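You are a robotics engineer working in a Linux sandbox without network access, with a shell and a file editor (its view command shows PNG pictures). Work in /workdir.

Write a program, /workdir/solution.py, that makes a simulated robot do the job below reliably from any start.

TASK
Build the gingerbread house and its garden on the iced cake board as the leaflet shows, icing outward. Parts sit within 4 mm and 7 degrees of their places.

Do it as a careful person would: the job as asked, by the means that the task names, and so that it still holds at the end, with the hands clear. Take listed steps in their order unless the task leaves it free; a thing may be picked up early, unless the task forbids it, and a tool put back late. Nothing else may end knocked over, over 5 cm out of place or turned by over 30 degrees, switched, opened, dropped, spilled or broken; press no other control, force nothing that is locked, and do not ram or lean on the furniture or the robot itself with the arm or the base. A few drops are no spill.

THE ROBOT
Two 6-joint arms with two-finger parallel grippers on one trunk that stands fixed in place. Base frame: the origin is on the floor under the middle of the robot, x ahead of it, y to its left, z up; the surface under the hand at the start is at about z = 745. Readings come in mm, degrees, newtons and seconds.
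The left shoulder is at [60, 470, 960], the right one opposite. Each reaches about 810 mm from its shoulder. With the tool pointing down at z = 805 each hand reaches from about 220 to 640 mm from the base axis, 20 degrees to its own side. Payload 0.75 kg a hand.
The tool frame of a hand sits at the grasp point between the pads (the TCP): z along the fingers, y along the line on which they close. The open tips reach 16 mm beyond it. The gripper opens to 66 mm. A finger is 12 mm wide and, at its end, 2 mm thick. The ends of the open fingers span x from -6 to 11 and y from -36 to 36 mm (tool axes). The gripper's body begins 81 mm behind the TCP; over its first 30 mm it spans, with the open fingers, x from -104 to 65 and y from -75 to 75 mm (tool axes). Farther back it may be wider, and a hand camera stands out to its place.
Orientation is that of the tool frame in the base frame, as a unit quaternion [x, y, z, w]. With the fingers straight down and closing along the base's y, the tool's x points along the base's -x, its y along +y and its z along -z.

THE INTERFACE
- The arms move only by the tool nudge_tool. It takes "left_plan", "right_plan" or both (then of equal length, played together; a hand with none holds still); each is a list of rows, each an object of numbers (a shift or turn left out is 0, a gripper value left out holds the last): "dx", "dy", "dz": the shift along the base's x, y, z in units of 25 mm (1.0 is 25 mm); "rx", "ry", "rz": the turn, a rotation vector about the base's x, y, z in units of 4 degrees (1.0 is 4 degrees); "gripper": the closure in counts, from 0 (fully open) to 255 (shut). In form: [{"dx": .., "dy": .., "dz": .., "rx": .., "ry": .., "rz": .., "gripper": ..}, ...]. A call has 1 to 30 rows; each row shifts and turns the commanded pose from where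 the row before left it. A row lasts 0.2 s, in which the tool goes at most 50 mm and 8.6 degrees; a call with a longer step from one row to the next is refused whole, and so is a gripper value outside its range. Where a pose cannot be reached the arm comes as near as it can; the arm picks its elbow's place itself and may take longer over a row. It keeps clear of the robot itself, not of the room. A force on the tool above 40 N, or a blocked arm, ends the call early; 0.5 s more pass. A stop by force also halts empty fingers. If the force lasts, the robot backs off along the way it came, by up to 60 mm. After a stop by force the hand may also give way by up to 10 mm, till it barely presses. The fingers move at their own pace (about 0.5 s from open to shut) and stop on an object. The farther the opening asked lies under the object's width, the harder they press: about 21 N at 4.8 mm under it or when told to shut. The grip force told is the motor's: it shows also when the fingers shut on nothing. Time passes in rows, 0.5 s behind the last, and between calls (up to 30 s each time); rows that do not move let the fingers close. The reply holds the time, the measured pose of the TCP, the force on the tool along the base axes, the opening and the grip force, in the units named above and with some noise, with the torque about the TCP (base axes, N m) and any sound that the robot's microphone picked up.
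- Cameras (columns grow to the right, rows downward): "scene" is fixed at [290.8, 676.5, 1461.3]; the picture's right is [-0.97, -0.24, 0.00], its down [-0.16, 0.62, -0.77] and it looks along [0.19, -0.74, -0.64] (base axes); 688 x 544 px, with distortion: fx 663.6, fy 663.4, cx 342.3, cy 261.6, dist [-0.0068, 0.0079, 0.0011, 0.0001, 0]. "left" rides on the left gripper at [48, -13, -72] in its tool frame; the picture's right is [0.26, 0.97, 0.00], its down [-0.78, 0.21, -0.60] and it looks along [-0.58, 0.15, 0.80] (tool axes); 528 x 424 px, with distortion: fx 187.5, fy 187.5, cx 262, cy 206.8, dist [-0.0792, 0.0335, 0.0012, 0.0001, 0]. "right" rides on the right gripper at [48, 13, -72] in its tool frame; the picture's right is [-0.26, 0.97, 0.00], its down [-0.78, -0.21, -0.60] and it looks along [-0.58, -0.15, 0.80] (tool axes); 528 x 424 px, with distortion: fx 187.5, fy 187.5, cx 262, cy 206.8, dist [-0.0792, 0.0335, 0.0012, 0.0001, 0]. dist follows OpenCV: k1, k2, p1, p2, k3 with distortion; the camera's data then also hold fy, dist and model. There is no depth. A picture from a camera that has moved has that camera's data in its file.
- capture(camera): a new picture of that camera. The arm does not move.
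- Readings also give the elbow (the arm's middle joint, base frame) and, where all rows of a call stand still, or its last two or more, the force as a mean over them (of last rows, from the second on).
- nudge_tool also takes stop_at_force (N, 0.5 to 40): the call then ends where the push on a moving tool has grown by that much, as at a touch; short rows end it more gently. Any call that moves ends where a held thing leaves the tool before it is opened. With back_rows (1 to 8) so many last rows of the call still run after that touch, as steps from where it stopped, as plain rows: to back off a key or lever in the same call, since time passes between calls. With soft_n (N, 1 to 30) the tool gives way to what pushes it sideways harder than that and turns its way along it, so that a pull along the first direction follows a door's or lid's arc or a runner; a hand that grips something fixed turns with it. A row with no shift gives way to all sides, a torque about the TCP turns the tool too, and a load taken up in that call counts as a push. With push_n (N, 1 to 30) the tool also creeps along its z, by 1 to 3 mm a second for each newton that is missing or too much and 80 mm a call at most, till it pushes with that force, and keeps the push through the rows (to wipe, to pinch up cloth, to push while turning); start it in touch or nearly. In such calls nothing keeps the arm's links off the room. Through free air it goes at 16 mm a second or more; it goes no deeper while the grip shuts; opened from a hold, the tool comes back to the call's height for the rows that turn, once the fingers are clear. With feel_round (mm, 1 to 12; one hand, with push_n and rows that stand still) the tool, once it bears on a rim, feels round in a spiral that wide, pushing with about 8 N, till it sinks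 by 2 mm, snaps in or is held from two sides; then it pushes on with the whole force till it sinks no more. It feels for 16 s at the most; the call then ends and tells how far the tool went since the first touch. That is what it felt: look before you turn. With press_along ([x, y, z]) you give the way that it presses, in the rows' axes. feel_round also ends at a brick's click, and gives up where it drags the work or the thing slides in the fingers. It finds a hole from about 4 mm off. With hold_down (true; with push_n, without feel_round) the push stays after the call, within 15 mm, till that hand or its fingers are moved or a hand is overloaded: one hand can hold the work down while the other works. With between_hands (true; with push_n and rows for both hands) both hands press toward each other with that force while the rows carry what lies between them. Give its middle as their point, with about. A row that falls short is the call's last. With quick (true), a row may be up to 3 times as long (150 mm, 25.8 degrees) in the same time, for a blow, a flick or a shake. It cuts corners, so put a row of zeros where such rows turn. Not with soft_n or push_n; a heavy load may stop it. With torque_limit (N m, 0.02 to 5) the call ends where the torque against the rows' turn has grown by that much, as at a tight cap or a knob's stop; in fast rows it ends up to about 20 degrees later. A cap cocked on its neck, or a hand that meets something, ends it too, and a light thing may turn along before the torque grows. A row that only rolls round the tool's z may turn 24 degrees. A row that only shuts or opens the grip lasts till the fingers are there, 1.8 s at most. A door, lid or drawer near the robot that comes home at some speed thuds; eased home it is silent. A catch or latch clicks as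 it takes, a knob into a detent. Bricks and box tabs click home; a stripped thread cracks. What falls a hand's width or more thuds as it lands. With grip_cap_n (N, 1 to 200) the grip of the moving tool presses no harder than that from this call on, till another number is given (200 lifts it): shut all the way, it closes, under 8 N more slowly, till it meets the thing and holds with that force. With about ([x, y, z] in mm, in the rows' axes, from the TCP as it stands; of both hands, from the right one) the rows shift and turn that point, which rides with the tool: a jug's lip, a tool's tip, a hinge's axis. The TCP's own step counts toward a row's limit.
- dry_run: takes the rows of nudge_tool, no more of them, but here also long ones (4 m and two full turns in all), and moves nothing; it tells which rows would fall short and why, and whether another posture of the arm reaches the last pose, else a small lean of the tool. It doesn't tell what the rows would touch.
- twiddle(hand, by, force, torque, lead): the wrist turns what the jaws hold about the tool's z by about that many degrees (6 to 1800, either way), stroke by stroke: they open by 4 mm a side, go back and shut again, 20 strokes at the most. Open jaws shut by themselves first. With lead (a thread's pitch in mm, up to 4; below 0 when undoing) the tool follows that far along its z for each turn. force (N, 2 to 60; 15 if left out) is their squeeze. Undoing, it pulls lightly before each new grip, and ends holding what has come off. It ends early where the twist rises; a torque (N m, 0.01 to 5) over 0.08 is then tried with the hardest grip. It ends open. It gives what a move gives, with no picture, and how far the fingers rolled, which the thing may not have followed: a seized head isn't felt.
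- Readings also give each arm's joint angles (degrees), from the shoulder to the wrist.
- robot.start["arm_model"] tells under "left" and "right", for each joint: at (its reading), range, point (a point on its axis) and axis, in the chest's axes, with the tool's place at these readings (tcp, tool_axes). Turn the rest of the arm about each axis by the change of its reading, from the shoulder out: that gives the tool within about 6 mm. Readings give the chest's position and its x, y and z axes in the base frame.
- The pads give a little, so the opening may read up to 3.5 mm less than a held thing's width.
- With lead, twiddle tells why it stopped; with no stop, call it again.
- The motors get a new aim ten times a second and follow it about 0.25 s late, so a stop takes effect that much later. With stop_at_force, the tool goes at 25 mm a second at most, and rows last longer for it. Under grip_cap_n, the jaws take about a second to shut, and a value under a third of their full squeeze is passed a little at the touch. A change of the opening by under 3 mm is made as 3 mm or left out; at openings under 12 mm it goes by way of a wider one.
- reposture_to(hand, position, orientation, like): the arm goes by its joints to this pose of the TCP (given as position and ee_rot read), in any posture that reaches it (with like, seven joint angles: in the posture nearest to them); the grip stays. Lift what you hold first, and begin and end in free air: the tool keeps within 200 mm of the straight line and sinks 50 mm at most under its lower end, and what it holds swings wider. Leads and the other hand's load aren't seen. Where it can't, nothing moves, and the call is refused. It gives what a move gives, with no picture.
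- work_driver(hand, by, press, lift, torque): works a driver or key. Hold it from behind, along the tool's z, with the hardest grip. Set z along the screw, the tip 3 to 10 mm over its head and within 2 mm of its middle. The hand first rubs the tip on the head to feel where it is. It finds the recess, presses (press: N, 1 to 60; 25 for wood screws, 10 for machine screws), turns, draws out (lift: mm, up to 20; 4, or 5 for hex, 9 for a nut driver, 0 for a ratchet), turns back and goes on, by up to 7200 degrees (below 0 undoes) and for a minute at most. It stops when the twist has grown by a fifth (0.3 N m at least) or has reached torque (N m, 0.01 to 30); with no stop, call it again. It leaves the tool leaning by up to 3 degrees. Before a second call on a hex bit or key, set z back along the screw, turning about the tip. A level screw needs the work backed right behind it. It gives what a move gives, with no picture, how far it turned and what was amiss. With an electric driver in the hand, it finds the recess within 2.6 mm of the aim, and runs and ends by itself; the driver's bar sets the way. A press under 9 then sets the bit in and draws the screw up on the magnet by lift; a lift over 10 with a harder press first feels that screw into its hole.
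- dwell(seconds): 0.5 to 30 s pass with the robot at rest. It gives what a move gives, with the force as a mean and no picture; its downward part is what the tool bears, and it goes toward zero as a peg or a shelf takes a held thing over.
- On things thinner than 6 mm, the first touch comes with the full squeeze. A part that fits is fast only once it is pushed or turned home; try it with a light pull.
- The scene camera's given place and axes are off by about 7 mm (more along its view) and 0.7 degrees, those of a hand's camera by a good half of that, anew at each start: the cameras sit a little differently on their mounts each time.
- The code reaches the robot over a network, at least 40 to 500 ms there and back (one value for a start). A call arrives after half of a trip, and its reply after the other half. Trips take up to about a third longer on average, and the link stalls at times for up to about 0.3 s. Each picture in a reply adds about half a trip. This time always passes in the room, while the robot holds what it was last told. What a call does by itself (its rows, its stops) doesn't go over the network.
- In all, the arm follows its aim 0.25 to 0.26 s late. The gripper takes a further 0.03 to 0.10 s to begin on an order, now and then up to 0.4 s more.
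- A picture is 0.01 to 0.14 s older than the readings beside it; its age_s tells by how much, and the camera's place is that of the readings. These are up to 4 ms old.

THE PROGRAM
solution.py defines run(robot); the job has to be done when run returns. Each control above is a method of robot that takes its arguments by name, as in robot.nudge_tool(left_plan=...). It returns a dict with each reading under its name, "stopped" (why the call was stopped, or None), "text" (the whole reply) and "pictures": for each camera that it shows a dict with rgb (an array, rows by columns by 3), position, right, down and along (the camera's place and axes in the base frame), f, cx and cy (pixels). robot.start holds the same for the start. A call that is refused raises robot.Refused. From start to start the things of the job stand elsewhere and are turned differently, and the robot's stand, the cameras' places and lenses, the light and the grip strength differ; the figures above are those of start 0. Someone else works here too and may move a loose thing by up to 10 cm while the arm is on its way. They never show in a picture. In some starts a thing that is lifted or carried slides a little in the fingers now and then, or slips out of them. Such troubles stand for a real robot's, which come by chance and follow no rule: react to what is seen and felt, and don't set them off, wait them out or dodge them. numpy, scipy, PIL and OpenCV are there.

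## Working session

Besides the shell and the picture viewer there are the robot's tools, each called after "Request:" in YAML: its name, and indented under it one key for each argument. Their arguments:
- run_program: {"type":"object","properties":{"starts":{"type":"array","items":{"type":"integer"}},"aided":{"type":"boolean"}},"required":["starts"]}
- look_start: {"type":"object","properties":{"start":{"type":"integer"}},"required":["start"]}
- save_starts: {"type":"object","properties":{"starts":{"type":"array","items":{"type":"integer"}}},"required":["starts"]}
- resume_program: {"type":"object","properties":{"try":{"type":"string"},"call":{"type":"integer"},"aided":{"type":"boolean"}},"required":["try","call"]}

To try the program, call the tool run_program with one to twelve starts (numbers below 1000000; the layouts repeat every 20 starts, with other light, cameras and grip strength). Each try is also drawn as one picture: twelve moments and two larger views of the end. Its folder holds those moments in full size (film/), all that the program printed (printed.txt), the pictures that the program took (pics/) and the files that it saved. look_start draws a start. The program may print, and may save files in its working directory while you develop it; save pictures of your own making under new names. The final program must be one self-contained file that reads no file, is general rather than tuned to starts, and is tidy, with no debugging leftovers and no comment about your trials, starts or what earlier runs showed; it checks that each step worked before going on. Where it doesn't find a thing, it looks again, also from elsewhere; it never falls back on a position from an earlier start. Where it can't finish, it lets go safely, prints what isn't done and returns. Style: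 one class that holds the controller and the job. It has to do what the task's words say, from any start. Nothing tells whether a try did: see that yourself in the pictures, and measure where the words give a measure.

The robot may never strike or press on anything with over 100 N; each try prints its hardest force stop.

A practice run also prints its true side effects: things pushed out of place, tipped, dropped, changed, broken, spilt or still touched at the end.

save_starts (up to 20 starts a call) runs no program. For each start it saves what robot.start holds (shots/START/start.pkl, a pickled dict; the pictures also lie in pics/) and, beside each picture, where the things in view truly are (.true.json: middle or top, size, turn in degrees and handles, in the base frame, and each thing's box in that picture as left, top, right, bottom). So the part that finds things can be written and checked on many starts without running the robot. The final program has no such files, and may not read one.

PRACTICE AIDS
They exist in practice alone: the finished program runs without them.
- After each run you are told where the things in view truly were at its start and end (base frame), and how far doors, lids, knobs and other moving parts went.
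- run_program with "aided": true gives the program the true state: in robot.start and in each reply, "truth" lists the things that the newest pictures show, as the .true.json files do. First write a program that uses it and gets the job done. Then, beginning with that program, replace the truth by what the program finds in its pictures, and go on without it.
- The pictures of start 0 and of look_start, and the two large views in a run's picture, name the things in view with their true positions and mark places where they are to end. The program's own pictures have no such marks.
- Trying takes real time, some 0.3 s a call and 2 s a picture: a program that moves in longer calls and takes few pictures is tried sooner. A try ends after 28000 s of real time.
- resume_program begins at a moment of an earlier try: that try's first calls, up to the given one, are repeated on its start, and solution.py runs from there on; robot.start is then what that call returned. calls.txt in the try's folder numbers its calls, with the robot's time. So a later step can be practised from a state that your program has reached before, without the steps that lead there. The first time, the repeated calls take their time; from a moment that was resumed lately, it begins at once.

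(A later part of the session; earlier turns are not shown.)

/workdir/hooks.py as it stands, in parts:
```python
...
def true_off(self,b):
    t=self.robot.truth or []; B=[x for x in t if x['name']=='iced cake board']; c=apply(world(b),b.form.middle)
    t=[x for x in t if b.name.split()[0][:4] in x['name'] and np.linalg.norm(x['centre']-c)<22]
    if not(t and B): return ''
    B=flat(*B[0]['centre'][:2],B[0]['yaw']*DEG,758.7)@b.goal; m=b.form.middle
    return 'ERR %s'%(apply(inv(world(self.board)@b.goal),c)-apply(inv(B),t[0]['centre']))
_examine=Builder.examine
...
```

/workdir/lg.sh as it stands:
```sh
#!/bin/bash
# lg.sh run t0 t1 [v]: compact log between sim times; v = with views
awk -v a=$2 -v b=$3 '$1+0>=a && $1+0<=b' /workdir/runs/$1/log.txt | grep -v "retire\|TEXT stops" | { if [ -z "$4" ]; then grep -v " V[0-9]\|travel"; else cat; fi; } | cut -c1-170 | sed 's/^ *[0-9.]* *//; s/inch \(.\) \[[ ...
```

Request:
run_program:
  starts: [92,93,94,95,96,97,98,99,100,101,102,105]
  aided: true

```text
start 92: the program ran to its end; ended at 1775 s after 1324 calls; force stops 0; side effects: none; picture: runs/022_start92/film.png
truly, at the start (base frame, mm): iced cake board middle [444.0, -25.0, 756.0], turned 104.0 degrees; gingerbread wall middle [360.0, 260.0, 782.0], turned -93.0 degrees; door gable middle [464.0, 255.0, 817.0], turned -93.0 degrees; gingerbread roof panel middle [568.0, 250.0, 803.0], turned -93.0 degrees; gingerbread wall middle [412.0, 257.0, 782.0], turned -93.0 degrees; window gable middle [516.0, 253.0, 817.0], turned -93.0 degrees; gingerbread roof panel middle [620.0, 248.0, 803.0], turned -93.0 degrees; green tree cookie middle [366.0, -268.0, 788.0], turned -103.0 degrees; white tree cookie middle [463.0, -289.0, 796.0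], turned -103.0 degrees; green tree cookie middle [415.0, -278.0, 788.0], turned -103.0 degrees; white tree cookie middle [512.0, -300.0, 796.0], turned -103.0 degrees; peppermint stick middle [520.0, -396.0, 768.0], turned -89.0 degrees; lollipop middle [597.0, -320.0, 753.0], turned 108.0 degrees; lollipop middle [339.0, -515.0, 753.0], turned 80.0 degrees; red gumdrop middle [529.0, -514.0, 756.0], turned 2.0 degrees; yellow gumdrop middle [303.0, -337.0, 756.0], turned -137.0 degrees
truly, at the end (base frame, mm): iced cake board middle [357.0, -55.0, 756.0], turned 103.0 degrees; gingerbread wall middle [315.0, -17.0, 788.0], turned -167.0 degrees; door gable middle [368.0, -51.0, 823.0], turned 103.0 degrees; gingerbread roof panel middle [335.0, -99.0, 853.0], turned 14.0 degrees; gingerbread wall middle [336.0, -107.0, 788.0], turned 13.0 degrees; window gable middle [283.0, -72.0, 823.0], turned -77.0 degrees; gingerbread roof panel middle [317.0, -24.0, 853.0], turned -166.0 degrees; green tree cookie middle [350.0, 62.0, 794.0], turned -77.0 degrees; white tree cookie middle [351.0, 63.0, 802.0], turned -167.0 degrees; green tree cookie middle [403.0, -162.0, 794.0], turned -77.0 degrees; white tree cookie middle [403.0, -162.0, 802.0], turned 14.0 degrees; peppermint stick middle [326.0, -62.0, 893.0], turned 104.0 degrees; lollipop middle [394.0, -5.0, 780.0], turned -54.0 degrees; lollipop middle [412.0, -83.0, 780.0], turned -119.0 degrees; red gumdrop middle [455.0, -104.0, 770.0], turned 152.0 degrees; yellow gumdrop middle [438.0, -35.0, 770.0], turned 87.0 degrees
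The house and its garden are b | placed 16 setbacks 3 calls 1324 cpu 333

start 93: the program ran to its end; ended at 871 s after 374 calls; force stops 0; side effects: none; picture: runs/022_start93/film.png
truly, at the start (base frame, mm): iced cake board middle [429.0, -84.0, 756.0], turned 169.0 degrees; gingerbread wall middle [337.0, 194.0, 782.0], turned -83.0 degrees; door gable middle [440.0, 207.0, 817.0], turned -83.0 degrees; gingerbread roof panel middle [544.0, 219.0, 803.0], turned -83.0 degrees; gingerbread wall middle [389.0, 201.0, 782.0], turned -83.0 degrees; window gable middle [492.0, 213.0, 817.0], turned -83.0 degrees; gingerbread roof panel middle [595.0, 226.0, 803.0], turned -83.0 degrees; green tree cookie middle [449.0, -334.0, 788.0], turned -70.0 degrees; white tree cookie middle [544.0, -300.0, 796.0], turned -70.0 degrees; green tree cookie middle [497.0, -317.0, 788.0], turned -70.0 degrees; white tree cookie middle [591.0, -283.0, 796.0], turned -70.0 degrees; peppermint stick middle [508.0, -430.0, 768.0], turned -83.0 degrees; lollipop middle [360.0, -255.0, 753.0], turned 94.0 degrees; lollipop middle [610.0, -567.0, 753.0], turned 12.0 degrees; red gumdrop middle [620.0, -463.0, 756.0], turned 151.0 degrees; yellow gumdrop middle [289.0, -515.0, 756.0], turned -127.0 degrees
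truly, at the end (base frame, mm): iced cake board middle [377.0, -117.0, 756.0], turned 169.0 degrees; gingerbread wall middle [337.0, 194.0, 782.0], turned -83.0 degrees; door gable middle [440.0, 207.0, 817.0], turned -83.0 degrees; gingerbread roof panel middle [544.0, 219.0, 803.0], turned -83.0 degrees; gingerbread wall middle [460.0, 106.0, 774.0], turned 9.0 degrees; window gable middle [492.0, 213.0, 817.0], turned -83.0 degrees; gingerbread roof panel middle [595.0, 226.0, 803.0], turned -83.0 degrees; green tree cookie middle [449.0, -334.0, 788.0], turned -70.0 degrees; white tree cookie middle [544.0, -300.0, 796.0], turned -70.0 degrees; green tree cookie middle [497.0, -317.0, 788.0], turned -70.0 degrees; white tree cookie middle [591.0, -283.0, 796.0], turned -70.0 degrees; peppermint stick middle [508.0, -430.0, 768.0], turned -83.0 degrees; lollipop middle [345.0, 37.0, 753.0], turned -143.0 degrees; lollipop middle [279.0, 80.0, 753.0], turned -58.0 degrees; red gumdrop middle [620.0, -463.0, 756.0], turned 151.0 degrees; yellow gumdrop middle [289.0, -515.0, 756.0], turned -127.0 degrees
Not in place: wall, wall, door | placed 0 setbacks 14 calls 374 cpu 267

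start 94: the program ran to its end; ended at 2173 s after 1434 calls; force stops 0; side effects: none; picture: runs/022_start94/film.png
truly, at the start (base frame, mm): iced cake board middle [582.0, -45.0, 756.0], turned 88.0 degrees; gingerbread wall middle [362.0, 271.0, 782.0], turned -70.0 degrees; door gable middle [460.0, 306.0, 817.0], turned -70.0 degrees; gingerbread roof panel middle [558.0, 342.0, 803.0], turned -70.0 degrees; gingerbread wall middle [411.0, 289.0, 782.0], turned -70.0 degrees; window gable middle [509.0, 324.0, 817.0], turned -70.0 degrees; gingerbread roof panel middle [607.0, 360.0, 803.0], turned -70.0 degrees; green tree cookie middle [437.0, -259.0, 788.0], turned -93.0 degrees; white tree cookie middle [537.0, -264.0, 796.0], turned -93.0 degrees; green tree cookie middle [487.0, -261.0, 788.0], turned -93.0 degrees; white tree cookie middle [586.0, -266.0, 796.0], turned -93.0 degrees; peppermint stick middle [580.0, -350.0, 768.0], turned -91.0 degrees; lollipop middle [338.0, -202.0, 753.0], turned -159.0 degrees; lollipop middle [340.0, -468.0, 753.0], turned -4.0 degrees; red gumdrop middle [678.0, -254.0, 756.0], turned 13.0 degrees; yellow gumdrop middle [435.0, -110.0, 756.0], turned 98.0 degrees
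truly, at the end (base frame, mm): iced cake board middle [388.0, -45.0, 756.0], turned 87.0 degrees; gingerbread wall middle [357.0, 2.0, 788.0], turned 177.0 degrees; door gable middle [399.0, -46.0, 823.0], turned 87.0 degrees; gingerbread roof panel middle [352.0, -83.0, 853.0], turned -2.0 degrees; gingerbread wall middle [353.0, -90.0, 788.0], turned -3.0 degrees; window gable middle [311.0, -42.0, 823.0], turned -93.0 degrees; gingerbread roof panel middle [357.0, -5.0, 853.0], turned 178.0 degrees; green tree cookie middle [413.0, 68.0, 794.0], turned -94.0 degrees; white tree cookie middle [414.0, 68.0, 802.0], turned -2.0 degrees; green tree cookie middle [403.0, -161.0, 794.0], turned -93.0 degrees; white tree cookie middle [403.0, -160.0, 802.0], turned -3.0 degrees; peppermint stick middle [356.0, -44.0, 893.0], turned -92.0 degrees; lollipop middle [436.0, -10.0, 780.0], turned -121.0 degrees; lollipop middle [433.0, -88.0, 780.0], turned -128.0 degrees; red gumdrop middle [469.0, -119.0, 770.0], turned -43.0 degrees; yellow gumdrop middle [471.0, -49.0, 770.0], turned 175.0 degrees
The house and its garden are b | placed 16 setbacks 4 calls 1434 cpu 361

start 95: the program ran to its end; ended at 2431 s after 1351 calls; force stops 0; side effects: none; picture: runs/022_start95/film.png
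truly, at the start (base frame, mm): iced cake board middle [531.0, -94.0, 756.0], turned 90.0 degrees; gingerbread wall middle [304.0, 254.0, 782.0], turned -110.0 degrees; door gable middle [402.0, 218.0, 817.0], turned -110.0 degrees; gingerbread roof panel middle [500.0, 182.0, 803.0], turned -110.0 degrees; gingerbread wall middle [353.0, 236.0, 782.0], turned -110.0 degrees; window gable middle [451.0, 200.0, 817.0], turned -110.0 degrees; gingerbread roof panel middle [548.0, 163.0, 803.0], turned -110.0 degrees; green tree cookie middle [423.0, -322.0, 788.0], turned -87.0 degrees; white tree cookie middle [523.0, -317.0, 796.0], turned -87.0 degrees; green tree cookie middle [473.0, -319.0, 788.0], turned -87.0 degrees; white tree cookie middle [573.0, -314.0, 796.0], turned -87.0 degrees; peppermint stick middle [514.0, -395.0, 768.0], turned -90.0 degrees; lollipop middle [324.0, -174.0, 753.0], turned 78.0 degrees; lollipop middle [473.0, -526.0, 753.0], turned -68.0 degrees; red gumdrop middle [633.0, -283.0, 756.0], turned 63.0 degrees; yellow gumdrop middle [279.0, -124.0, 756.0], turned 48.0 degrees
truly, at the end (base frame, mm): iced cake board middle [418.0, -95.0, 756.0], turned 89.0 degrees; gingerbread wall middle [385.0, -140.0, 788.0], turned -1.0 degrees; door gable middle [430.0, -95.0, 823.0], turned 89.0 degrees; gingerbread roof panel middle [386.0, -134.0, 853.0], turned 0.0 degrees; gingerbread wall middle [387.0, -48.0, 788.0], turned 180.0 degrees; window gable middle [342.0, -95.0, 823.0], turned -91.0 degrees; gingerbread roof panel middle [385.0, -56.0, 853.0], turned 180.0 degrees; green tree cookie middle [441.0, 19.0, 794.0], turned -91.0 degrees; white tree cookie middle [440.0, 19.0, 802.0], turned -1.0 degrees; green tree cookie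 middle [436.0, -210.0, 794.0], turned -91.0 degrees; white tree cookie middle [436.0, -209.0, 802.0], turned 179.0 degrees; peppermint stick middle [387.0, -95.0, 893.0], turned 90.0 degrees; lollipop middle [467.0, -56.0, 780.0], turned -112.0 degrees; red gumdrop middle [500.0, -167.0, 770.0], turned -127.0 degrees; yellow gumdrop middle [502.0, -96.0, 770.0], turned 161.0 degrees; green gumdrop middle [503.0, -28.0, 770.0], turned -153.0 degrees
The house and its garden are b | placed 16 setbacks 1 calls 1351 cpu 321

start 96: the program ran to its end; ended at 2239 s after 1345 calls; force stops 0; side effects: none; picture: runs/022_start96/film.png
truly, at the start (base frame, mm): iced cake board middle [480.0, 22.0, 756.0], turned 164.0 degrees; gingerbread wall middle [368.0, 271.0, 782.0], turned -69.0 degrees; door gable middle [465.0, 309.0, 817.0], turned -69.0 degrees; gingerbread roof panel middle [562.0, 347.0, 803.0], turned -69.0 degrees; gingerbread wall middle [416.0, 290.0, 782.0], turned -69.0 degrees; window gable middle [513.0, 328.0, 817.0], turned -69.0 degrees; gingerbread roof panel middle [610.0, 366.0, 803.0], turned -69.0 degrees; green tree cookie middle [442.0, -182.0, 788.0], turned -95.0 degrees; white tree cookie middle [541.0, -191.0, 796.0], turned -95.0 degrees; green tree cookie middle [492.0, -186.0, 788.0], turned -95.0 degrees; white tree cookie middle [591.0, -195.0, 796.0], turned -95.0 degrees; peppermint stick middle [571.0, -279.0, 768.0], turned -89.0 degrees; lollipop middle [349.0, -194.0, 753.0], turned -133.0 degrees; lollipop middle [331.0, -284.0, 753.0], turned -168.0 degrees; red gumdrop middle [654.0, -222.0, 756.0], turned 30.0 degrees; yellow gumdrop middle [328.0, -358.0, 756.0], turned -63.0 degrees
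truly, at the end (base frame, mm): iced cake board middle [377.0, 61.0, 756.0], turned 178.0 degrees; gingerbread wall middle [422.0, 27.0, 788.0], turned 88.0 degrees; door gable middle [378.0, 72.0, 823.0], turned 178.0 degrees; gingerbread roof panel middle [415.0, 27.0, 853.0], turned 88.0 degrees; gingerbread wall middle [330.0, 29.0, 788.0], turned -92.0 degrees; window gable middle [375.0, -16.0, 823.0], turned -2.0 degrees; gingerbread roof panel middle [338.0, 30.0, 853.0], turned -92.0 degrees; green tree cookie middle [494.0, 76.0, 794.0], turned -1.0 degrees; white tree cookie middle [495.0, 75.0, 802.0], turned -90.0 degrees; green tree cookie middle [263.0, 85.0, 794.0], turned 178.0 degrees; white tree cookie middle [264.0, 85.0, 802.0], turned -92.0 degrees; peppermint stick middle [377.0, 28.0, 893.0], turned -2.0 degrees; lollipop middle [341.0, 110.0, 780.0], turned -52.0 degrees; lollipop middle [418.0, 109.0, 780.0], turned -30.0 degrees; red gumdrop middle [451.0, 142.0, 770.0], turned 43.0 degrees; yellow gumdrop middle [380.0, 145.0, 770.0], turned -112.0 degrees
CRASH | placed 15 setbacks 0 calls 1345 cpu 383

start 97: the program ran to its end; ended at 2506 s after 1457 calls; force stops 0; side effects: none; picture: runs/022_start97/film.png
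truly, at the start (base frame, mm): iced cake board middle [484.0, 46.0, 756.0], turned -122.0 degrees; gingerbread wall middle [456.0, 386.0, 782.0], turned -103.0 degrees; door gable middle [558.0, 364.0, 817.0], turned -103.0 degrees; gingerbread roof panel middle [659.0, 341.0, 803.0], turned -103.0 degrees; gingerbread wall middle [507.0, 375.0, 782.0], turned -103.0 degrees; window gable middle [609.0, 352.0, 817.0], turned -103.0 degrees; gingerbread roof panel middle [710.0, 329.0, 803.0], turned -103.0 degrees; green tree cookie middle [460.0, -210.0, 788.0], turned -86.0 degrees; white tree cookie middle [560.0, -203.0, 796.0], turned -86.0 degrees; green tree cookie middle [510.0, -207.0, 788.0], turned -86.0 degrees; white tree cookie middle [610.0, -200.0, 796.0], turned -86.0 degrees; peppermint stick middle [553.0, -303.0, 768.0], turned -86.0 degrees; lollipop middle [696.0, -324.0, 753.0], turned -80.0 degrees; lollipop middle [325.0, -194.0, 753.0], turned -99.0 degrees; red gumdrop middle [365.0, -419.0, 756.0], turned 10.0 degrees; yellow gumdrop middle [414.0, -183.0, 756.0], turned -21.0 degrees
truly, at the end (base frame, mm): iced cake board middle [485.0, 46.0, 756.0], turned -122.0 degrees; gingerbread wall middle [537.0, 68.0, 788.0], turned 147.0 degrees; door gable middle [476.0, 53.0, 823.0], turned -123.0 degrees; gingerbread roof panel middle [534.0, 61.0, 853.0], turned 147.0 degrees; gingerbread wall middle [488.0, -10.0, 788.0], turned -33.0 degrees; window gable middle [550.0, 5.0, 823.0], turned 58.0 degrees; gingerbread roof panel middle [493.0, -4.0, 852.0], turned -33.0 degrees; green tree cookie middle [530.0, 154.0, 794.0], turned 58.0 degrees; white tree cookie middle [532.0, 154.0, 802.0], turned -32.0 degrees; green tree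 cookie middle [407.0, -41.0, 794.0], turned 58.0 degrees; white tree cookie middle [408.0, -41.0, 802.0], turned 146.0 degrees; peppermint stick middle [512.0, 30.0, 893.0], turned 57.0 degrees; lollipop middle [425.0, 37.0, 780.0], turned 92.0 degrees; lollipop middle [467.0, 104.0, 780.0], turned 107.0 degrees; red gumdrop middle [451.0, 150.0, 770.0], turned -43.0 degrees; yellow gumdrop middle [414.0, 91.0, 770.0], turned 26.0 degrees
The house and its garden are b | placed 16 setbacks 7 calls 1452 cpu 310

start 98: the program ran to its end; ended at 1739 s after 1187 calls; force stops 0; side effects: none; picture: runs/022_start98/film.png
truly, at the start (base frame, mm): iced cake board middle [510.0, -134.0, 756.0], turned -88.0 degrees; gingerbread wall middle [365.0, 194.0, 782.0], turned -102.0 degrees; door gable middle [467.0, 173.0, 817.0], turned -102.0 degrees; gingerbread roof panel middle [568.0, 151.0, 803.0], turned -102.0 degrees; gingerbread wall middle [416.0, 183.0, 782.0], turned -102.0 degrees; window gable middle [517.0, 162.0, 817.0], turned -102.0 degrees; gingerbread roof panel middle [619.0, 141.0, 803.0], turned -102.0 degrees; green tree cookie middle [437.0, -363.0, 788.0], turned -91.0 degrees; white tree cookie middle [537.0, -365.0, 796.0], turned -91.0 degrees; green tree cookie middle [487.0, -364.0, 788.0], turned -91.0 degrees; white tree cookie middle [587.0, -366.0, 796.0], turned -91.0 degrees; peppermint stick middle [560.0, -448.0, 768.0], turned -88.0 degrees; lollipop middle [673.0, -283.0, 753.0], turned -49.0 degrees; lollipop middle [657.0, -175.0, 753.0], turned 12.0 degrees; red gumdrop middle [588.0, -573.0, 756.0], turned 73.0 degrees; yellow gumdrop middle [318.0, -367.0, 756.0], turned -64.0 degrees
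truly, at the end (base frame, mm): iced cake board middle [510.0, -134.0, 756.0], turned -88.0 degrees; gingerbread wall middle [541.0, -86.0, 788.0], turned -179.0 degrees; door gable middle [499.0, -133.0, 823.0], turned -88.0 degrees; gingerbread roof panel middle [542.0, -93.0, 853.0], turned -179.0 degrees; gingerbread wall middle [544.0, -178.0, 788.0], turned 2.0 degrees; window gable middle [586.0, -131.0, 823.0], turned 92.0 degrees; gingerbread roof panel middle [544.0, -171.0, 853.0], turned 1.0 degrees; green tree cookie middle [486.0, -19.0, 794.0], turned -87.0 degrees; white tree cookie middle [494.0, -249.0, 802.0], turned -178.0 degrees; green tree cookie middle [494.0, -249.0, 794.0], turned 92.0 degrees; white tree cookie middle [487.0, -19.0, 802.0], turned -178.0 degrees; peppermint stick middle [543.0, -132.0, 893.0], turned -89.0 degrees; lollipop middle [462.0, -94.0, 780.0], turned 91.0 degrees; lollipop middle [465.0, -175.0, 780.0], turned 82.0 degrees; red gumdrop middle [424.0, -66.0, 770.0], turned 152.0 degrees; yellow gumdrop middle [425.0, -137.0, 770.0], turned 59.0 degrees
CRASH | placed 15 setbacks 1 calls 1183 cpu 238

start 99: the program ran to its end; ended at 2651 s after 1570 calls; force stops 0; side effects: none; picture: runs/022_start99/film.png
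truly, at the start (base frame, mm): iced cake board middle [447.0, 30.0, 756.0], turned 108.0 degrees; gingerbread wall middle [328.0, 304.0, 782.0], turned -82.0 degrees; door gable middle [431.0, 318.0, 817.0], turned -82.0 degrees; gingerbread roof panel middle [534.0, 332.0, 803.0], turned -82.0 degrees; gingerbread wall middle [379.0, 311.0, 782.0], turned -82.0 degrees; window gable middle [482.0, 325.0, 817.0], turned -82.0 degrees; gingerbread roof panel middle [585.0, 339.0, 803.0], turned -82.0 degrees; green tree cookie middle [373.0, -204.0, 788.0], turned -99.0 degrees; white tree cookie middle [472.0, -219.0, 796.0], turned -99.0 degrees; green tree cookie middle [422.0, -212.0, 788.0], turned -99.0 degrees; white tree cookie middle [521.0, -227.0, 796.0], turned -99.0 degrees; peppermint stick middle [514.0, -345.0, 768.0], turned -90.0 degrees; lollipop middle [696.0, -416.0, 753.0], turned 120.0 degrees; lollipop middle [555.0, -489.0, 753.0], turned 103.0 degrees; red gumdrop middle [374.0, -488.0, 756.0], turned 98.0 degrees; yellow gumdrop middle [608.0, -272.0, 756.0], turned -135.0 degrees
truly, at the end (base frame, mm): iced cake board middle [410.0, 32.0, 756.0], turned 98.0 degrees; gingerbread wall middle [373.0, 73.0, 788.0], turned -171.0 degrees; door gable middle [422.0, 34.0, 823.0], turned 98.0 degrees; gingerbread roof panel middle [385.0, -11.0, 853.0], turned 9.0 degrees; gingerbread wall middle [385.0, -18.0, 788.0], turned 9.0 degrees; window gable middle [336.0, 20.0, 823.0], turned -82.0 degrees; gingerbread roof panel middle [374.0, 65.0, 852.0], turned -171.0 degrees; green tree cookie middle [413.0, 148.0, 794.0], turned 99.0 degrees; white tree cookie middle [414.0, 147.0, 802.0], turned -171.0 degrees; green tree cookie middle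 [447.0, -79.0, 794.0], turned -82.0 degrees; white tree cookie middle [447.0, -78.0, 802.0], turned 7.0 degrees; peppermint stick middle [380.0, 27.0, 893.0], turned -81.0 degrees; lollipop middle [466.0, -1.0, 780.0], turned -17.0 degrees; lollipop middle [452.0, 80.0, 780.0], turned -18.0 degrees; red gumdrop middle [503.0, -26.0, 770.0], turned -5.0 degrees; yellow gumdrop middle [493.0, 43.0, 770.0], turned 82.0 degrees
The house and its garden are b | placed 16 setbacks 6 calls 1570 cpu 524

start 100: the program ran to its end; ended at 2008 s after 1122 calls; force stops 0; side effects: none; picture: runs/022_start100/film.png
truly, at the start (base frame, mm): iced cake board middle [506.0, -51.0, 756.0], turned -4.0 degrees; gingerbread wall middle [429.0, 231.0, 782.0], turned -78.0 degrees; door gable middle [531.0, 252.0, 817.0], turned -78.0 degrees; gingerbread roof panel middle [632.0, 274.0, 803.0], turned -78.0 degrees; gingerbread wall middle [480.0, 242.0, 782.0], turned -78.0 degrees; window gable middle [582.0, 263.0, 817.0], turned -78.0 degrees; gingerbread roof panel middle [683.0, 285.0, 803.0], turned -78.0 degrees; green tree cookie middle [485.0, -318.0, 788.0], turned -80.0 degrees; white tree cookie middle [584.0, -300.0, 796.0], turned -80.0 degrees; green tree cookie middle [534.0, -309.0, 788.0], turned -80.0 degrees; white tree cookie middle [633.0, -292.0, 796.0], turned -80.0 degrees; peppermint stick middle [564.0, -395.0, 768.0], turned -90.0 degrees; lollipop middle [364.0, -512.0, 753.0], turned -170.0 degrees; lollipop middle [420.0, -574.0, 753.0], turned 172.0 degrees; red gumdrop middle [350.0, -268.0, 756.0], turned 36.0 degrees; yellow gumdrop middle [314.0, -418.0, 756.0], turned 123.0 degrees
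truly, at the end (base frame, mm): iced cake board middle [406.0, -110.0, 756.0], turned -4.0 degrees; gingerbread wall middle [454.0, -81.0, 788.0], turned 86.0 degrees; door gable middle [405.0, -122.0, 823.0], turned -4.0 degrees; gingerbread roof panel middle [369.0, -74.0, 853.0], turned -94.0 degrees; gingerbread wall middle [362.0, -75.0, 788.0], turned -94.0 degrees; window gable middle [411.0, -35.0, 823.0], turned 176.0 degrees; gingerbread roof panel middle [446.0, -80.0, 853.0], turned 86.0 degrees; green tree cookie middle [520.0, -137.0, 794.0], turned -4.0 degrees; white tree cookie middle [520.0, -137.0, 802.0], turned -94.0 degrees; green tree cookie middle [290.0, -122.0, 794.0], turned 176.0 degrees; white tree cookie middle [290.0, -121.0, 802.0], turned -93.0 degrees; peppermint stick middle [408.0, -76.0, 893.0], turned -4.0 degrees; lollipop middle [364.0, -512.0, 753.0], turned -170.0 degrees; lollipop middle [420.0, -574.0, 753.0], turned 172.0 degrees; red gumdrop middle [350.0, -268.0, 756.0], turned 36.0 degrees; yellow gumdrop middle [314.0, -418.0, 756.0], turned 123.0 degrees
Not in place: lollipop, lollip | placed 11 setbacks 19 calls 1122 cpu 738

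start 101: the program ran to its end; ended at 1766 s after 1417 calls; force stops 0; side effects: none; picture: runs/022_start101/film.png
truly, at the start (base frame, mm): iced cake board middle [452.0, 55.0, 756.0], turned -180.0 degrees; gingerbread wall middle [387.0, 367.0, 782.0], turned -90.0 degrees; door gable middle [491.0, 368.0, 817.0], turned -90.0 degrees; gingerbread roof panel middle [595.0, 368.0, 803.0], turned -90.0 degrees; gingerbread wall middle [439.0, 367.0, 782.0], turned -90.0 degrees; window gable middle [543.0, 368.0, 817.0], turned -90.0 degrees; gingerbread roof panel middle [647.0, 368.0, 803.0], turned -90.0 degrees; green tree cookie middle [393.0, -194.0, 788.0], turned -92.0 degrees; white tree cookie middle [493.0, -197.0, 796.0], turned -92.0 degrees; green tree cookie middle [443.0, -195.0, 788.0], turned -92.0 degrees; white tree cookie middle [543.0, -199.0, 796.0], turned -92.0 degrees; peppermint stick middle [508.0, -296.0, 768.0], turned -88.0 degrees; lollipop middle [295.0, -131.0, 753.0], turned 52.0 degrees; lollipop middle [636.0, -200.0, 753.0], turned 77.0 degrees; red gumdrop middle [619.0, -388.0, 756.0], turned 57.0 degrees; yellow gumdrop middle [302.0, -336.0, 756.0], turned 103.0 degrees
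truly, at the end (base frame, mm): iced cake board middle [396.0, 93.0, 756.0], turned -179.0 degrees; gingerbread wall middle [443.0, 61.0, 788.0], turned 90.0 degrees; door gable middle [397.0, 105.0, 823.0], turned -180.0 degrees; gingerbread roof panel middle [436.0, 61.0, 853.0], turned 90.0 degrees; gingerbread wall middle [351.0, 61.0, 788.0], turned -90.0 degrees; window gable middle [397.0, 17.0, 823.0], turned 0.0 degrees; gingerbread roof panel middle [358.0, 62.0, 853.0], turned -90.0 degrees; green tree cookie middle [511.0, 113.0, 794.0], turned 2.0 degrees; white tree cookie middle [512.0, 112.0, 802.0], turned -88.0 degrees; green tree cookie middle [281.0, 112.0, 794.0], turned -179.0 degrees; white tree cookie middle [281.0, 113.0, 802.0], turned -89.0 degrees; peppermint stick middle [397.0, 63.0, 893.0], turned -180.0 degrees; lollipop middle [437.0, 140.0, 780.0], turned 37.0 degrees; lollipop middle [356.0, 139.0, 780.0], turned -69.0 degrees; red gumdrop middle [465.0, 177.0, 770.0], turned 94.0 degrees; yellow gumdrop middle [395.0, 176.0, 770.0], turned 64.0 degrees
CRASH | placed 15 setbacks 2 calls 1417 cpu 311

start 102: the program ran to its end; ended at 1754 s after 1255 calls; force stops 0; side effects: none; picture: runs/022_start102/film.png
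truly, at the start (base frame, mm): iced cake board middle [513.0, -58.0, 756.0], turned -99.0 degrees; gingerbread wall middle [430.0, 278.0, 782.0], turned -97.0 degrees; door gable middle [533.0, 265.0, 817.0], turned -97.0 degrees; gingerbread roof panel middle [637.0, 252.0, 803.0], turned -97.0 degrees; gingerbread wall middle [482.0, 271.0, 782.0], turned -97.0 degrees; window gable middle [585.0, 258.0, 817.0], turned -97.0 degrees; gingerbread roof panel middle [688.0, 246.0, 803.0], turned -97.0 degrees; green tree cookie middle [361.0, -292.0, 788.0], turned -89.0 degrees; white tree cookie middle [461.0, -290.0, 796.0], turned -89.0 degrees; green tree cookie middle [411.0, -291.0, 788.0], turned -89.0 degrees; white tree cookie middle [511.0, -289.0, 796.0], turned -89.0 degrees; peppermint stick middle [540.0, -382.0, 768.0], turned -79.0 degrees; lollipop middle [317.0, -386.0, 753.0], turned 14.0 degrees; lollipop middle [642.0, -272.0, 753.0], turned -6.0 degrees; red gumdrop middle [313.0, -229.0, 756.0], turned -178.0 degrees; yellow gumdrop middle [582.0, -533.0, 756.0], turned 73.0 degrees
truly, at the end (base frame, mm): iced cake board middle [514.0, -57.0, 756.0], turned -99.0 degrees; gingerbread wall middle [552.0, -17.0, 788.0], turned 171.0 degrees; door gable middle [501.0, -55.0, 823.0], turned -99.0 degrees; gingerbread roof panel middle [552.0, -24.0, 853.0], turned 171.0 degrees; gingerbread wall middle [537.0, -107.0, 788.0], turned -9.0 degrees; window gable middle [588.0, -68.0, 823.0], turned 81.0 degrees; gingerbread roof panel middle [539.0, -100.0, 853.0], turned -9.0 degrees; green tree cookie middle [512.0, 60.0, 794.0], turned 82.0 degrees; white tree cookie middle [513.0, 59.0, 802.0], turned -8.0 degrees; green tree cookie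 middle [476.0, -168.0, 794.0], turned 81.0 degrees; white tree cookie middle [476.0, -168.0, 802.0], turned 171.0 degrees; peppermint stick middle [546.0, -62.0, 893.0], turned 81.0 degrees; lollipop middle [474.0, -10.0, 780.0], turned 116.0 degrees; lollipop middle [460.0, -90.0, 780.0], turned 54.0 degrees; red gumdrop middle [442.0, 25.0, 770.0], turned 46.0 degrees; yellow gumdrop middle [431.0, -45.0, 770.0], turned 4.0 degrees
CRASH | placed 15 setbacks 1 calls 1255 cpu 254

start 105: the program ran to its end; ended at 2003 s after 1352 calls; force stops 0; side effects: none; picture: runs/022_start105/film.png
truly, at the start (base frame, mm): iced cake board middle [452.0, 86.0, 756.0], turned -167.0 degrees; gingerbread wall middle [338.0, 312.0, 782.0], turned -84.0 degrees; door gable middle [442.0, 322.0, 817.0], turned -84.0 degrees; gingerbread roof panel middle [545.0, 332.0, 803.0], turned -84.0 degrees; gingerbread wall middle [390.0, 317.0, 782.0], turned -84.0 degrees; window gable middle [493.0, 327.0, 817.0], turned -84.0 degrees; gingerbread roof panel middle [597.0, 337.0, 803.0], turned -84.0 degrees; green tree cookie middle [448.0, -212.0, 788.0], turned -68.0 degrees; white tree cookie middle [541.0, -175.0, 796.0], turned -68.0 degrees; green tree cookie middle [495.0, -194.0, 788.0], turned -68.0 degrees; white tree cookie middle [588.0, -157.0, 796.0], turned -68.0 degrees; peppermint stick middle [457.0, -315.0, 768.0], turned -85.0 degrees; lollipop middle [724.0, -302.0, 753.0], turned -52.0 degrees; lollipop middle [300.0, -113.0, 753.0], turned 41.0 degrees; red gumdrop middle [518.0, -486.0, 756.0], turned 142.0 degrees; yellow gumdrop middle [426.0, -238.0, 756.0], turned 127.0 degrees
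truly, at the end (base frame, mm): iced cake board middle [416.0, 87.0, 756.0], turned -167.0 degrees; gingerbread wall middle [468.0, 65.0, 788.0], turned 103.0 degrees; door gable middle [414.0, 98.0, 823.0], turned -167.0 degrees; gingerbread roof panel middle [461.0, 64.0, 853.0], turned 103.0 degrees; gingerbread wall middle [379.0, 44.0, 788.0], turned -77.0 degrees; window gable middle [433.0, 12.0, 823.0], turned 13.0 degrees; gingerbread roof panel middle [386.0, 45.0, 853.0], turned -77.0 degrees; green tree cookie middle [524.0, 132.0, 794.0], turned -167.0 degrees; white tree cookie middle [524.0, 132.0, 802.0], turned -75.0 degrees; green tree cookie middle [300.0, 80.0, 794.0], turned 13.0 degrees; white tree cookie middle [300.0, 81.0, 802.0], turned -77.0 degrees; peppermint stick middle [424.0, 56.0, 893.0], turned 13.0 degrees; lollipop middle [366.0, 124.0, 780.0], turned -27.0 degrees; lollipop middle [445.0, 144.0, 780.0], turned -26.0 degrees; red gumdrop middle [465.0, 185.0, 770.0], turned -26.0 degrees; yellow gumdrop middle [397.0, 169.0, 770.0], turned -107.0 degrees
CRASH | placed 15 setbacks 1 calls 1352 cpu 327
```

```bash
cd /workdir; for n in 92 93 94 95 96 97 98 99 100 101 102 105; do echo "$n: $(grep -h 'DRILL kind\|PRINT Setback\|stuck True\|Error' runs/022_start$n/log.txt | sed 's/ *PRINT Setback://' | cut -c1-70| tr '\n' ';' | cut -c1-600)"; done; tail -22 runs/022_start96/log.txt | cut -c1-160
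```

```text
92:    0.0 DRILL kind 2; 528.8 the window gable has slid in the fingers.;1359.8 DRILL perched.;1517.2 DRILL perched.;
93:    0.0 DRILL kind 3; 214.9 the lollipop has slid in the fingers.; 392.2 the wall is not seen in the fingers.; 463.4 the wall is not seen in the fingers.; 512.7 the wall is not seen in the fingers.; 535.7 the wall is not seen in the fingers.; 568.0 the wall is not seen in the fingers.; 586.3 the wall is not seen in the fingers.; 620.2 the wall is not seen in the fingers.; 639.8 the wall is not seen in the fingers.; 681.2 the wall is not seen in the fingers.; 719.5 the wall is not seen in the fingers.; 746.0 the wall is not seen in the fingers.; 774.8 the wall is not seen in the fingers.; 818.4 
94:    0.0 DRILL kind 2; 564.0 the door gable has slid in the fingers.;1706.1 DRILL perched.;1928.8 DRILL perched.;2038.6 the green gumdrop is not where it was.;
95:    0.0 DRILL kind 3; 651.6 the wall does not sit in its place.;
96:    0.0 DRILL kind 1;ValueError: matmul: Input operand 1 does not have enough dimensions (h;
97:    0.0 DRILL kind 2;1776.7 the red gumdrop is not where it was.;1886.6 DRILL perched.;2129.8 the red gumdrop does not go in.;2254.9 DRILL perched.;2271.9 the yellow gumdrop is not where it was.;2330.1 the green gumdrop has slid in the fingers.;2351.3 the green gumdrop has slid in the fingers.;
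98:    0.0 DRILL kind 1; 168.6 the wall has slid in the fingers.;ValueError: matmul: Input operand 1 does not have enough dimensions (h;
99:    0.0 DRILL kind 0;1144.0 no free way for the right arm.;1642.4 the white tree has slid in the fingers.;1750.2 the white tree has slid in the fingers.;1940.5 DRILL.;2266.9 the yellow gumdrop is not where it was.;2436.5 DRILL.;
100:    0.0 DRILL kind 0; 148.6 lollipop and lollipop not found.; 288.2 lollipop and lollipop not found.; 424.8 lollipop and lollipop not found.; 562.2 lollipop not found.;1527.8 the white tree has slid in the fingers.;1695.8 the lollipop is not where it was.;1839.2 lollipop not found.;1966.1 no grasp brings the lollipop to its place.;1966.1 no grasp brings the lollipop to its place.;1966.1 no grasp brings the lollipop to its place.;1966.1 no grasp brings the lollipop to its place.;1966.1 no grasp brings the lollipop to its place.;1966.1 no grasp brings the lollipop to its place.;1966.1 no grasp br
101:    0.0 DRILL kind 1; 900.7 no free way for the left arm.;1412.8 the lollipop has slid in the fingers.;ValueError: matmul: Input operand 1 does not have enough dimensions (h;
102:    0.0 DRILL kind 1;1107.1 no free way for the left arm.;ValueError: matmul: Input operand 1 does not have enough dimensions (h;
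105:    0.0 DRILL kind 1; 641.0 the door gable has slid in the fingers.;ValueError: matmul: Input operand 1 does not have enough dimensions (h;
  File "solution.py", line 2822, in ins
    ins0(self)
    ~~~~^^^^^^
  File "solution.py", line 2656, in g
    try: return f(self,*a,**k)
                ~^^^^^^^^^^^^^
  File "solution.py", line 2572, in inspect
    self.recheck(part)
    ~~~~~~~~~~~~^^^^^^
  File "solution.py", line 2552, in recheck
    self.check_seat(part, self.surroundings(part), min(self.arms.values(), key=lambda arm: remoteness(arm.hand, world(part))))
    ~~~~~~~~~~~~~~~^^^^^^^^^^^^^^^^^^^^^^^^^^^^^^^^^^^^^^^^^^^^^^^^^^^^^^^^^^^^^^^^^^^^^^^^^^^^^^^^^^^^^^^^^^^^^^^^^^^^^^^^^^^
  File "solution.py", line 2274, in check_seat
    found = self.sight(part, base)
  File "solution.py", line 2767, in sight
    log('SIGHT h %.1f top %.1f (%.1f %.1f) ang %.1f doubt %.1f'%(s.height,s.top,*s.aside[part.kind.way==0],s.angle/DEG,doubt(self.belief,part,self.board,part.ki
                                                                                                                                                                
  File "solution.py", line 2689, in true_off
    B=flat(*B[0]['centre'][:2],B[0]['yaw']*DEG,758.7)@b.goal; m=b.form.middle
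      ~~~~~~~~~~~~~~~~~~~~~~~~~~~~~~~~~~~~~~~~~~~~~~~^~~~~~~
ValueError: matmul: Input operand 1 does not have enough dimensions (has 0, gufunc core with signature (n?,k),(k,m?)->(n?,m?) requires 1)
```

```bash
cd /workdir && sed -i 's/758.7)@b.goal; m=/758.7)@b.seat; m=/; s/inv(world(self.board)@b.goal),c)/inv(world(self.board)@b.seat),c)/' hooks.py; ./lg.sh 022_start93 290 470 v | cut -c1-330 | head -60
```

```text
V24 l wall 114/123 30.5; panel rac 37/88! 32.9; 
#164 travel left 16 True
V25 l wall 47/72 16.3; panel rac 103/142 16.8; gl 14.5 n3 [-0.2 0.4 -0.1] 0.4deg; gl 47.7 n6 [-0. -0.3 0.5] 0.2deg; 
gap l 0 -> 6.0 grip 15.6
gl 44.0 n5 [0. 1.6 -2. ] 0.4deg; V26 l panel rac 116/205 0.6; wall 57/107! 0.6; V27 s panel rac 13/15 0.3; 
FOLLOW 6/7 moved 1.0 0.9deg
#187 put wall left
#187 travel left 
#187 travel right 
V28 l board 56/383! 0.0; V29 s board 254/286 0.2; 
FOLLOW 7/32 ->7 5/17 !! moved 0.0 0.0deg
#193 watch right
#193 travel right 
V30 l board 67/340! 0.0; V31 r board 306/388 1.1; V32 s board 91/112 0.1; 
FOLLOW 8/32 ->5 11/32 !! moved 0.0 0.0deg
S h 27.0 top 27.4 (1.1 1.5) ang 0.4 doubt 5.5 
#198 watch right
#198 travel right 
V33 l board 46/377! 0.0; V34 r board 316/370 0.8; V35 s board 249/277 0.4; 
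FOLLOW 7/82 ->5 13/82 !! moved 0.0 0.0deg
S h 25.8 top 26.3 (0.7 1.5) ang 0.4 doubt 5.6 
#204 watch right
#204 travel right 
V36 l board 66/342! 0.0; V37 r board 262/400 1.1; V38 s board 176/182 0.2; 
FOLLOW 13/65 ->12 20/69 !! moved 0.0 0.0deg
S h 25.3 top 25.7 (0.4 1.6) ang 0.4 doubt 5.7 
SETBACK1 the wall is not seen in the fingers
PRINT Setback: the wall is not seen in the fingers.
gl 6.8 n2 [-0.8 0.2 -2.4] 0.4deg; 
#212 plan wall [46. 32. 0.]
PLAN held l@[-1. -1. 41.] tilt 33 depth 34 cost 1.6 
#212 put wall left
#212 travel left 
#212 travel right 
V39 l board 46/467! 0.0; V40 s board 268/303 0.2; 
FOLLOW 7/31 !! moved 0.0 0.0deg
#219 watch right
#219 travel right 
V41 l board 59/372! 0.0; V42 r board 284/381 0.7; V43 s board 85/112 0.2; 
FOLLOW 10/32 ->18 13/32 !! moved 0.0 0.0deg
S h 43.8 top 44.5 (5.2 5.8) ang 1.2 doubt 6.3 
#224 watch right
#224 travel right 
(watch took 3.1s cpu)
V44 l board 58/394! 0.0; V45 r board 222/310 0.9; V46 s board 167/199 0.2; 
FOLLOW 8/54 !! moved 0.0 0.0deg
S h 42.8 top 43.5 (4.6 5.3) ang 1.2 doubt 6.4 
#229 watch right
#229 travel right 
(watch took 3.0s cpu)
V47 l board 72/446! 0.0; V48 r board 297/426 1.4; V49 s board 113/150 0.4; 
FOLLOW 11/45 ->2 15/42 !! moved 0.0 0.0deg
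S h 37.5 top 37.6 (1.4 4.2) ang 0.7 doubt 6.5 
SETBACK2 the wall is not seen in the fingers
PRINT Setback: the wall is not seen in the fingers.
```

View /workdir/runs/022_start93/film.png

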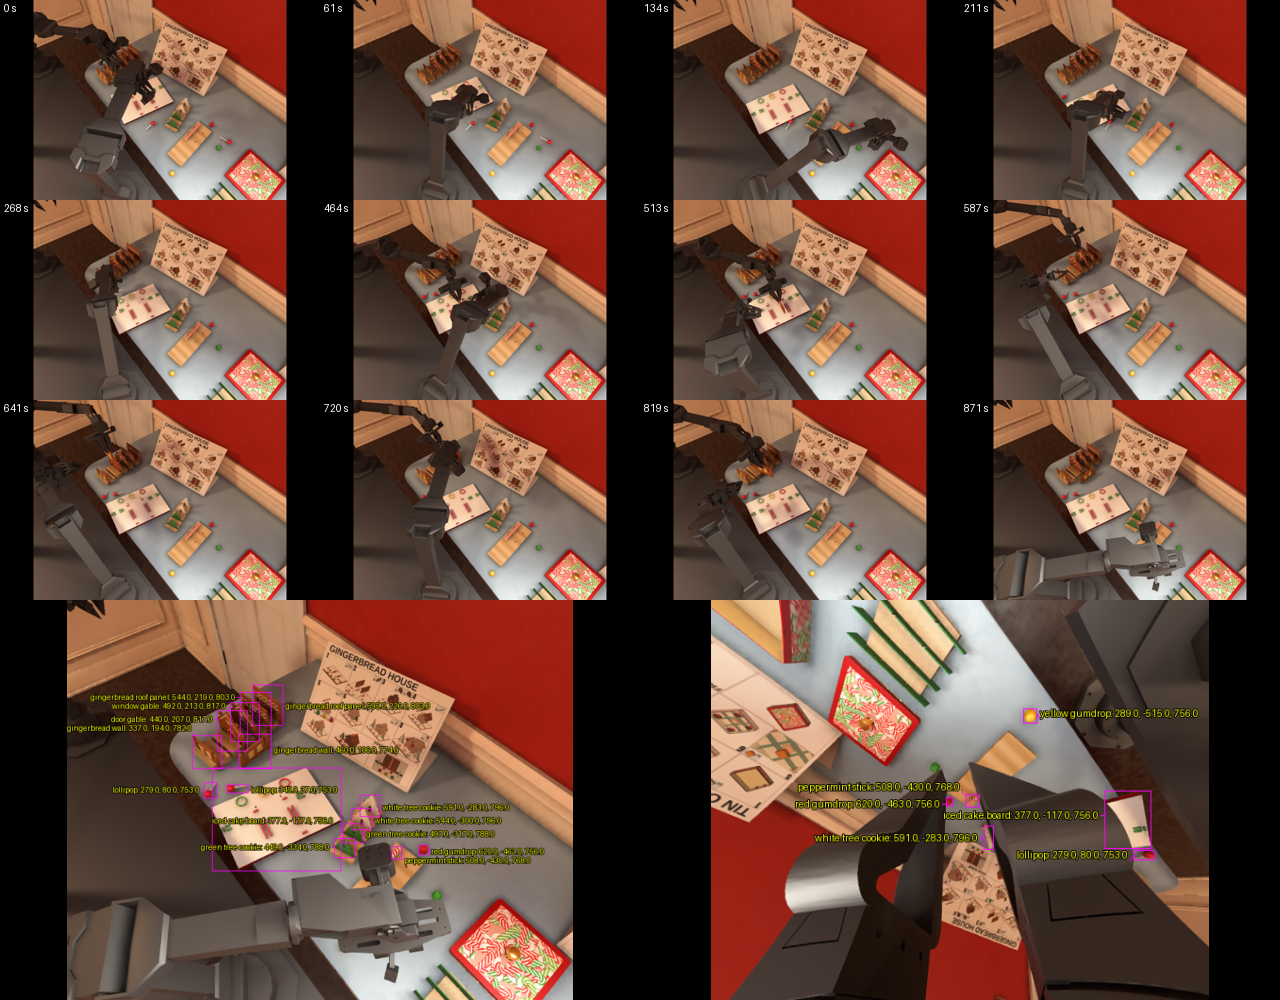

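```bash
cd /workdir && grep -n " V[0-9]* [lr] " runs/022_start93/log.txt | head -18 | cut -c1-200; echo; for r in runs/02[012]_start*; do echo "${r:5}: $(for h in l r; do grep -m3 " V[0-9]* $h " $r/log.txt | sed 's/^.* V[0-9]* //' | awk -F';' '{printf "%s |", $1}' | cut -c1-75; done | tr '\n' ' ')"; done | cut -c1-190
```

```text
17:  61.1    V4 r board 491/540 10.1
19:  67.6    V5 r board 474/534 1.2
30:  97.0    V6 r board 476/503 0.7
41: 111.8   V7 r lollipop 71/83 10.6
44: 119.6   V8 r lollipop 68/68 1.0
50: 133.9   V9 r green gum 33/35 0.4
55: 150.7   V11 r board 237/239 2.3; panel rac 16/16 2.0
68: 184.2   V13 r lollipop 67/68 10.5; board 302/328 1.6
80: 214.9   V14 r board 317/345 0.7
89: 222.4  V16 r board 225/233 0.9; tree rack 127/151 1.5; green tre 39/52 1.4; green tre 18/22 1.5
104: 247.6   V19 r lollipop 70/70 1.0
109: 261.9   V20 r board 180/187 0.6; tree rack 149/166 0.9; green tre 48/59 0.7
114: 267.8   V22 r board 271/325 1.5; panel rac 93/95 1.3; wall 63/70 1.0; wall 59/71 1.1; lollipop 29/33 0.9
131: 291.3  V24 l wall 114/123 30.5; panel rac 37/88! 32.9
133: 302.1  V25 l wall 47/72 16.3; panel rac 103/142 16.8
138: 320.3  V26 l panel rac 116/205 0.6; wall 57/107! 0.6
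145: 336.1  V28 l board 56/383! 0.0
150: 352.9  V30 l board 67/340! 0.0

020_start57: l wall 139/154 10.3 |l wall 78/84 2.5 |l panel rac 86/90 0.6 | r panel rac 23/23 37.2 |r board 334/360 4.3 |r lollipop 71/83 1.5 | 
020_start60: l wall 123/143 7.8 |l wall 77/83 6.6 |l panel rac 70/72 0.3 | r board 169/173 8.9 |r board 149/223 2.3 |r board 182/603! 0.0 | 
020_start61: l lollipop 39/40 19.8 |l lollipop 66/68 3.4 |l lollipop 41/41 1.9 | r board 300/378 25.2 |r board 629/666 2.6 |r board 603/632 0.5 | 
020_start62: l wall 175/196 3.2 |l wall 65/78 1.5 |l panel rac 40/41 0.3 | r board 121/148 43.1 |r board 513/536 1.4 |r board 478/488 0.5 | 
020_start66: l board 458/490 9.7 |l board 614/639 0.7 |l board 600/619 0.6 | r board 103/113 20.9 |r board 89/93 1.7 |r yellow gu 32/32 1.8 | 
020_start68: l board 388/447 9.1 |l board 487/558 2.1 |l board 578/665 0.6 | r lollipop 72/74 9.7 |r lollipop 49/49 2.1 |r board 282/296 3.0 | 
020_start70: l leaflet 46/55 48.6 |l board 309/343 7.5 |l board 548/615 1.8 | r board 297/337 17.9 |r board 76/88 2.6 |r board 438/469 2.7 | 
020_start71: l wall 148/167 14.6 |l wall 84/89 4.6 |l panel rac 70/93 0.6 | r board 211/271 14.0 |r lollipop 80/80 2.8 |r lollipop 69/71 0.7 | 
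020_start73: l wall 75/93 25.4 |l wall 62/70 4.9 |l panel rac 140/217 0.8 | r board 495/519 21.4 |r board 434/498 3.1 |r board 526/564 0.4 | 
020_start74: l wall 115/137 33.8 |l wall 82/91 8.2 |l panel rac 106/110 0.4 | r lollipop 72/72 16.6 |r lollipop 70/72 5.0 |r  | 
020_start76: l board 408/497 3.2 |l lollipop 22/22 4.3 |l lollipop 58/59 4.6 | r board 220/226 11.3 |r board 141/154 5.4 |r board 380/452 2.3 | 
020_start79: l board 431/434 13.9 |l board 29/29 1.4 |l board 237/275 0.5 | r board 336/375 32.6 |r board 32/34 7.8 |r board 30/39 2.1 | 
021_start80: l wall 101/122 7.1 |l wall 73/78 7.5 |l panel rac 75/76 0.2 | r board 413/432 13.9 |r board 311/318 4.9 |r board 137/156 0.4 | 
021_start81: l board 281/295 10.9 |l board 384/423 5.2 |l board 364/447 1.0 | r board 396/436 43.5 |r board 76/76 3.0 |r board 16/16 3.7 | 
021_start82: l board 136/175 6.9 |l wall 109/127 2.7 |l wall 64/70 3.3 | r board 243/259 26.4 |r board 107/165 2.0 |r board 143/164 3.2 | 
021_start83: l board 245/292 2.3 |l board 281/294 1.4 |l board 53/55 0.6 | r board 207/212 14.8 |r board 297/318 3.7 |r board 349/351 1.4 | 
021_start84: l board 297/325 28.2 |l board 329/334 1.9 |l board 557/615 0.5 | r board 299/302 27.2 |r leaflet 20/35 4.5 |r lollipop 72/72 1.7 | 
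021_start85: l leaflet 93/100 23.1 |l board 518/603 3.2 |l board 330/424 1.7 | r tree rack 25/30 18.7 |r board 214/228 4.4 |r board 109/126 1.9 | 
021_start86: l board 494/621 11.0 |l board 397/531 0.6 |l board 505/564 1.0 | r yellow gu 23/23 13.5 |r yellow gu 29/29 6.3 |r board 232/243 5.7 | 
021_start87: l wall 107/122 20.2 |l wall 72/81 2.7 |l panel rac 130/162 0.6 | r board 193/203 15.1 |r board 235/253 3.5 |r board 391/468 1.1 | 
021_start88: l board 695/737 6.9 |l board 576/646 0.7 |l board 637/668 1.1 | r board 402/462 9.7 |r board 383/458 4.4 |r candy boa 102/102 1.9 | 
021_start89: l board 504/613 22.7 |l board 576/605 2.4 |l board 600/622 0.9 | r board 451/470 22.6 |r lollipop 74/78 7.9 |r board 159/186 6.6 | 
021_start90: l board 525/574 8.6 |l board 524/585 1.6 |l board 556/588 0.5 | r board 232/265 8.3 |r lollipop 49/50 13.3 |r yellow gu 33/35 1.8 | 
021_start91: l lollipop 60/63 9.6 |l lollipop 43/53 3.8 |l board 313/363 0.1 | r board 355/364 28.4 |r board 107/123 2.3 |r lollipop 36/37 2.8 | 
022_start100: l board 44/49 9.4 |l board 300/320 2.0 |l board 10/10 4.4 | r board 557/566 14.3 |r board 222/235 3.7 |r board 358/444 1.2 | 
022_start101: l board 501/551 2.1 |l board 386/547 2.9 |l board 421/483 1.2 | r lollipop 67/68 10.9 |r lollipop 70/72 4.1 |r  | 
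022_start102: l leaflet 117/117 9.5 |l board 288/299 3.0 |l wall 169/182 0.7 | r board 126/134 42.2 |r board 447/474 2.4 |r board 446/461 0.3 | 
022_start105: l board 497/525 9.1 |l board 348/457 1.4 |l board 389/470 0.9 | r leaflet 113/113 12.5 |r board 400/458 0.7 |r tree rack 71/78 1.2 | 
022_start92: l wall 146/164 9.9 |l wall 63/67 2.6 |l panel rac 87/91 0.4 | r board 239/254 32.6 |r board 216/266 7.6 |r board 120/123 4.0 | 
022_start93: l wall 114/123 30.5 |l wall 47/72 16.3 |l panel rac 116/205 0.6 | r board 491/540 10.1 |r board 474/534 1.2 |r board 476/503 0.7 | 
022_start94: l wall 107/118 22.9 |l wall 71/75 3.3 |l panel rac 106/110 0.2 | r board 280/280 16.0 |r board 51/59 6.7 |r lollipop 68/76 3.2 | 
022_start95: l wall 77/80 14.1 |l wall 71/81 9.0 |l panel rac 57/58 0.3 | r board 366/384 7.2 |r board 352/382 6.0 |r lollipop 48/50 2.5 | 
022_start96: l board 577/627 14.2 |l board 522/579 1.7 |l board 572/609 0.3 | r board 51/56 40.0 |r lollipop 77/77 6.7 |r candy boa 82/92 1.8 | 
022_start97: l wall 150/173 6.4 |l wall 60/66 2.1 |l panel rac 75/92 0.3 | r board 438/451 16.3 |r red gumdr 31/31 3.1 |r candy boa 51/52 0.1 | 
022_start98: l board 204/230 7.7 |l board 184/218 0.3 |l board 252/289 0.5 | r wall 113/127 2.5 |r wall 72/80 2.5 |r panel rac 55/55 0.6 | 
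022_start99: l board 285/321 11.2 |l board 94/97 9.4 |l board 507/531 2.0 | r tree rack 78/81 5.5 |r board 270/288 3.9 |r board 158/161 0.9 | 
```

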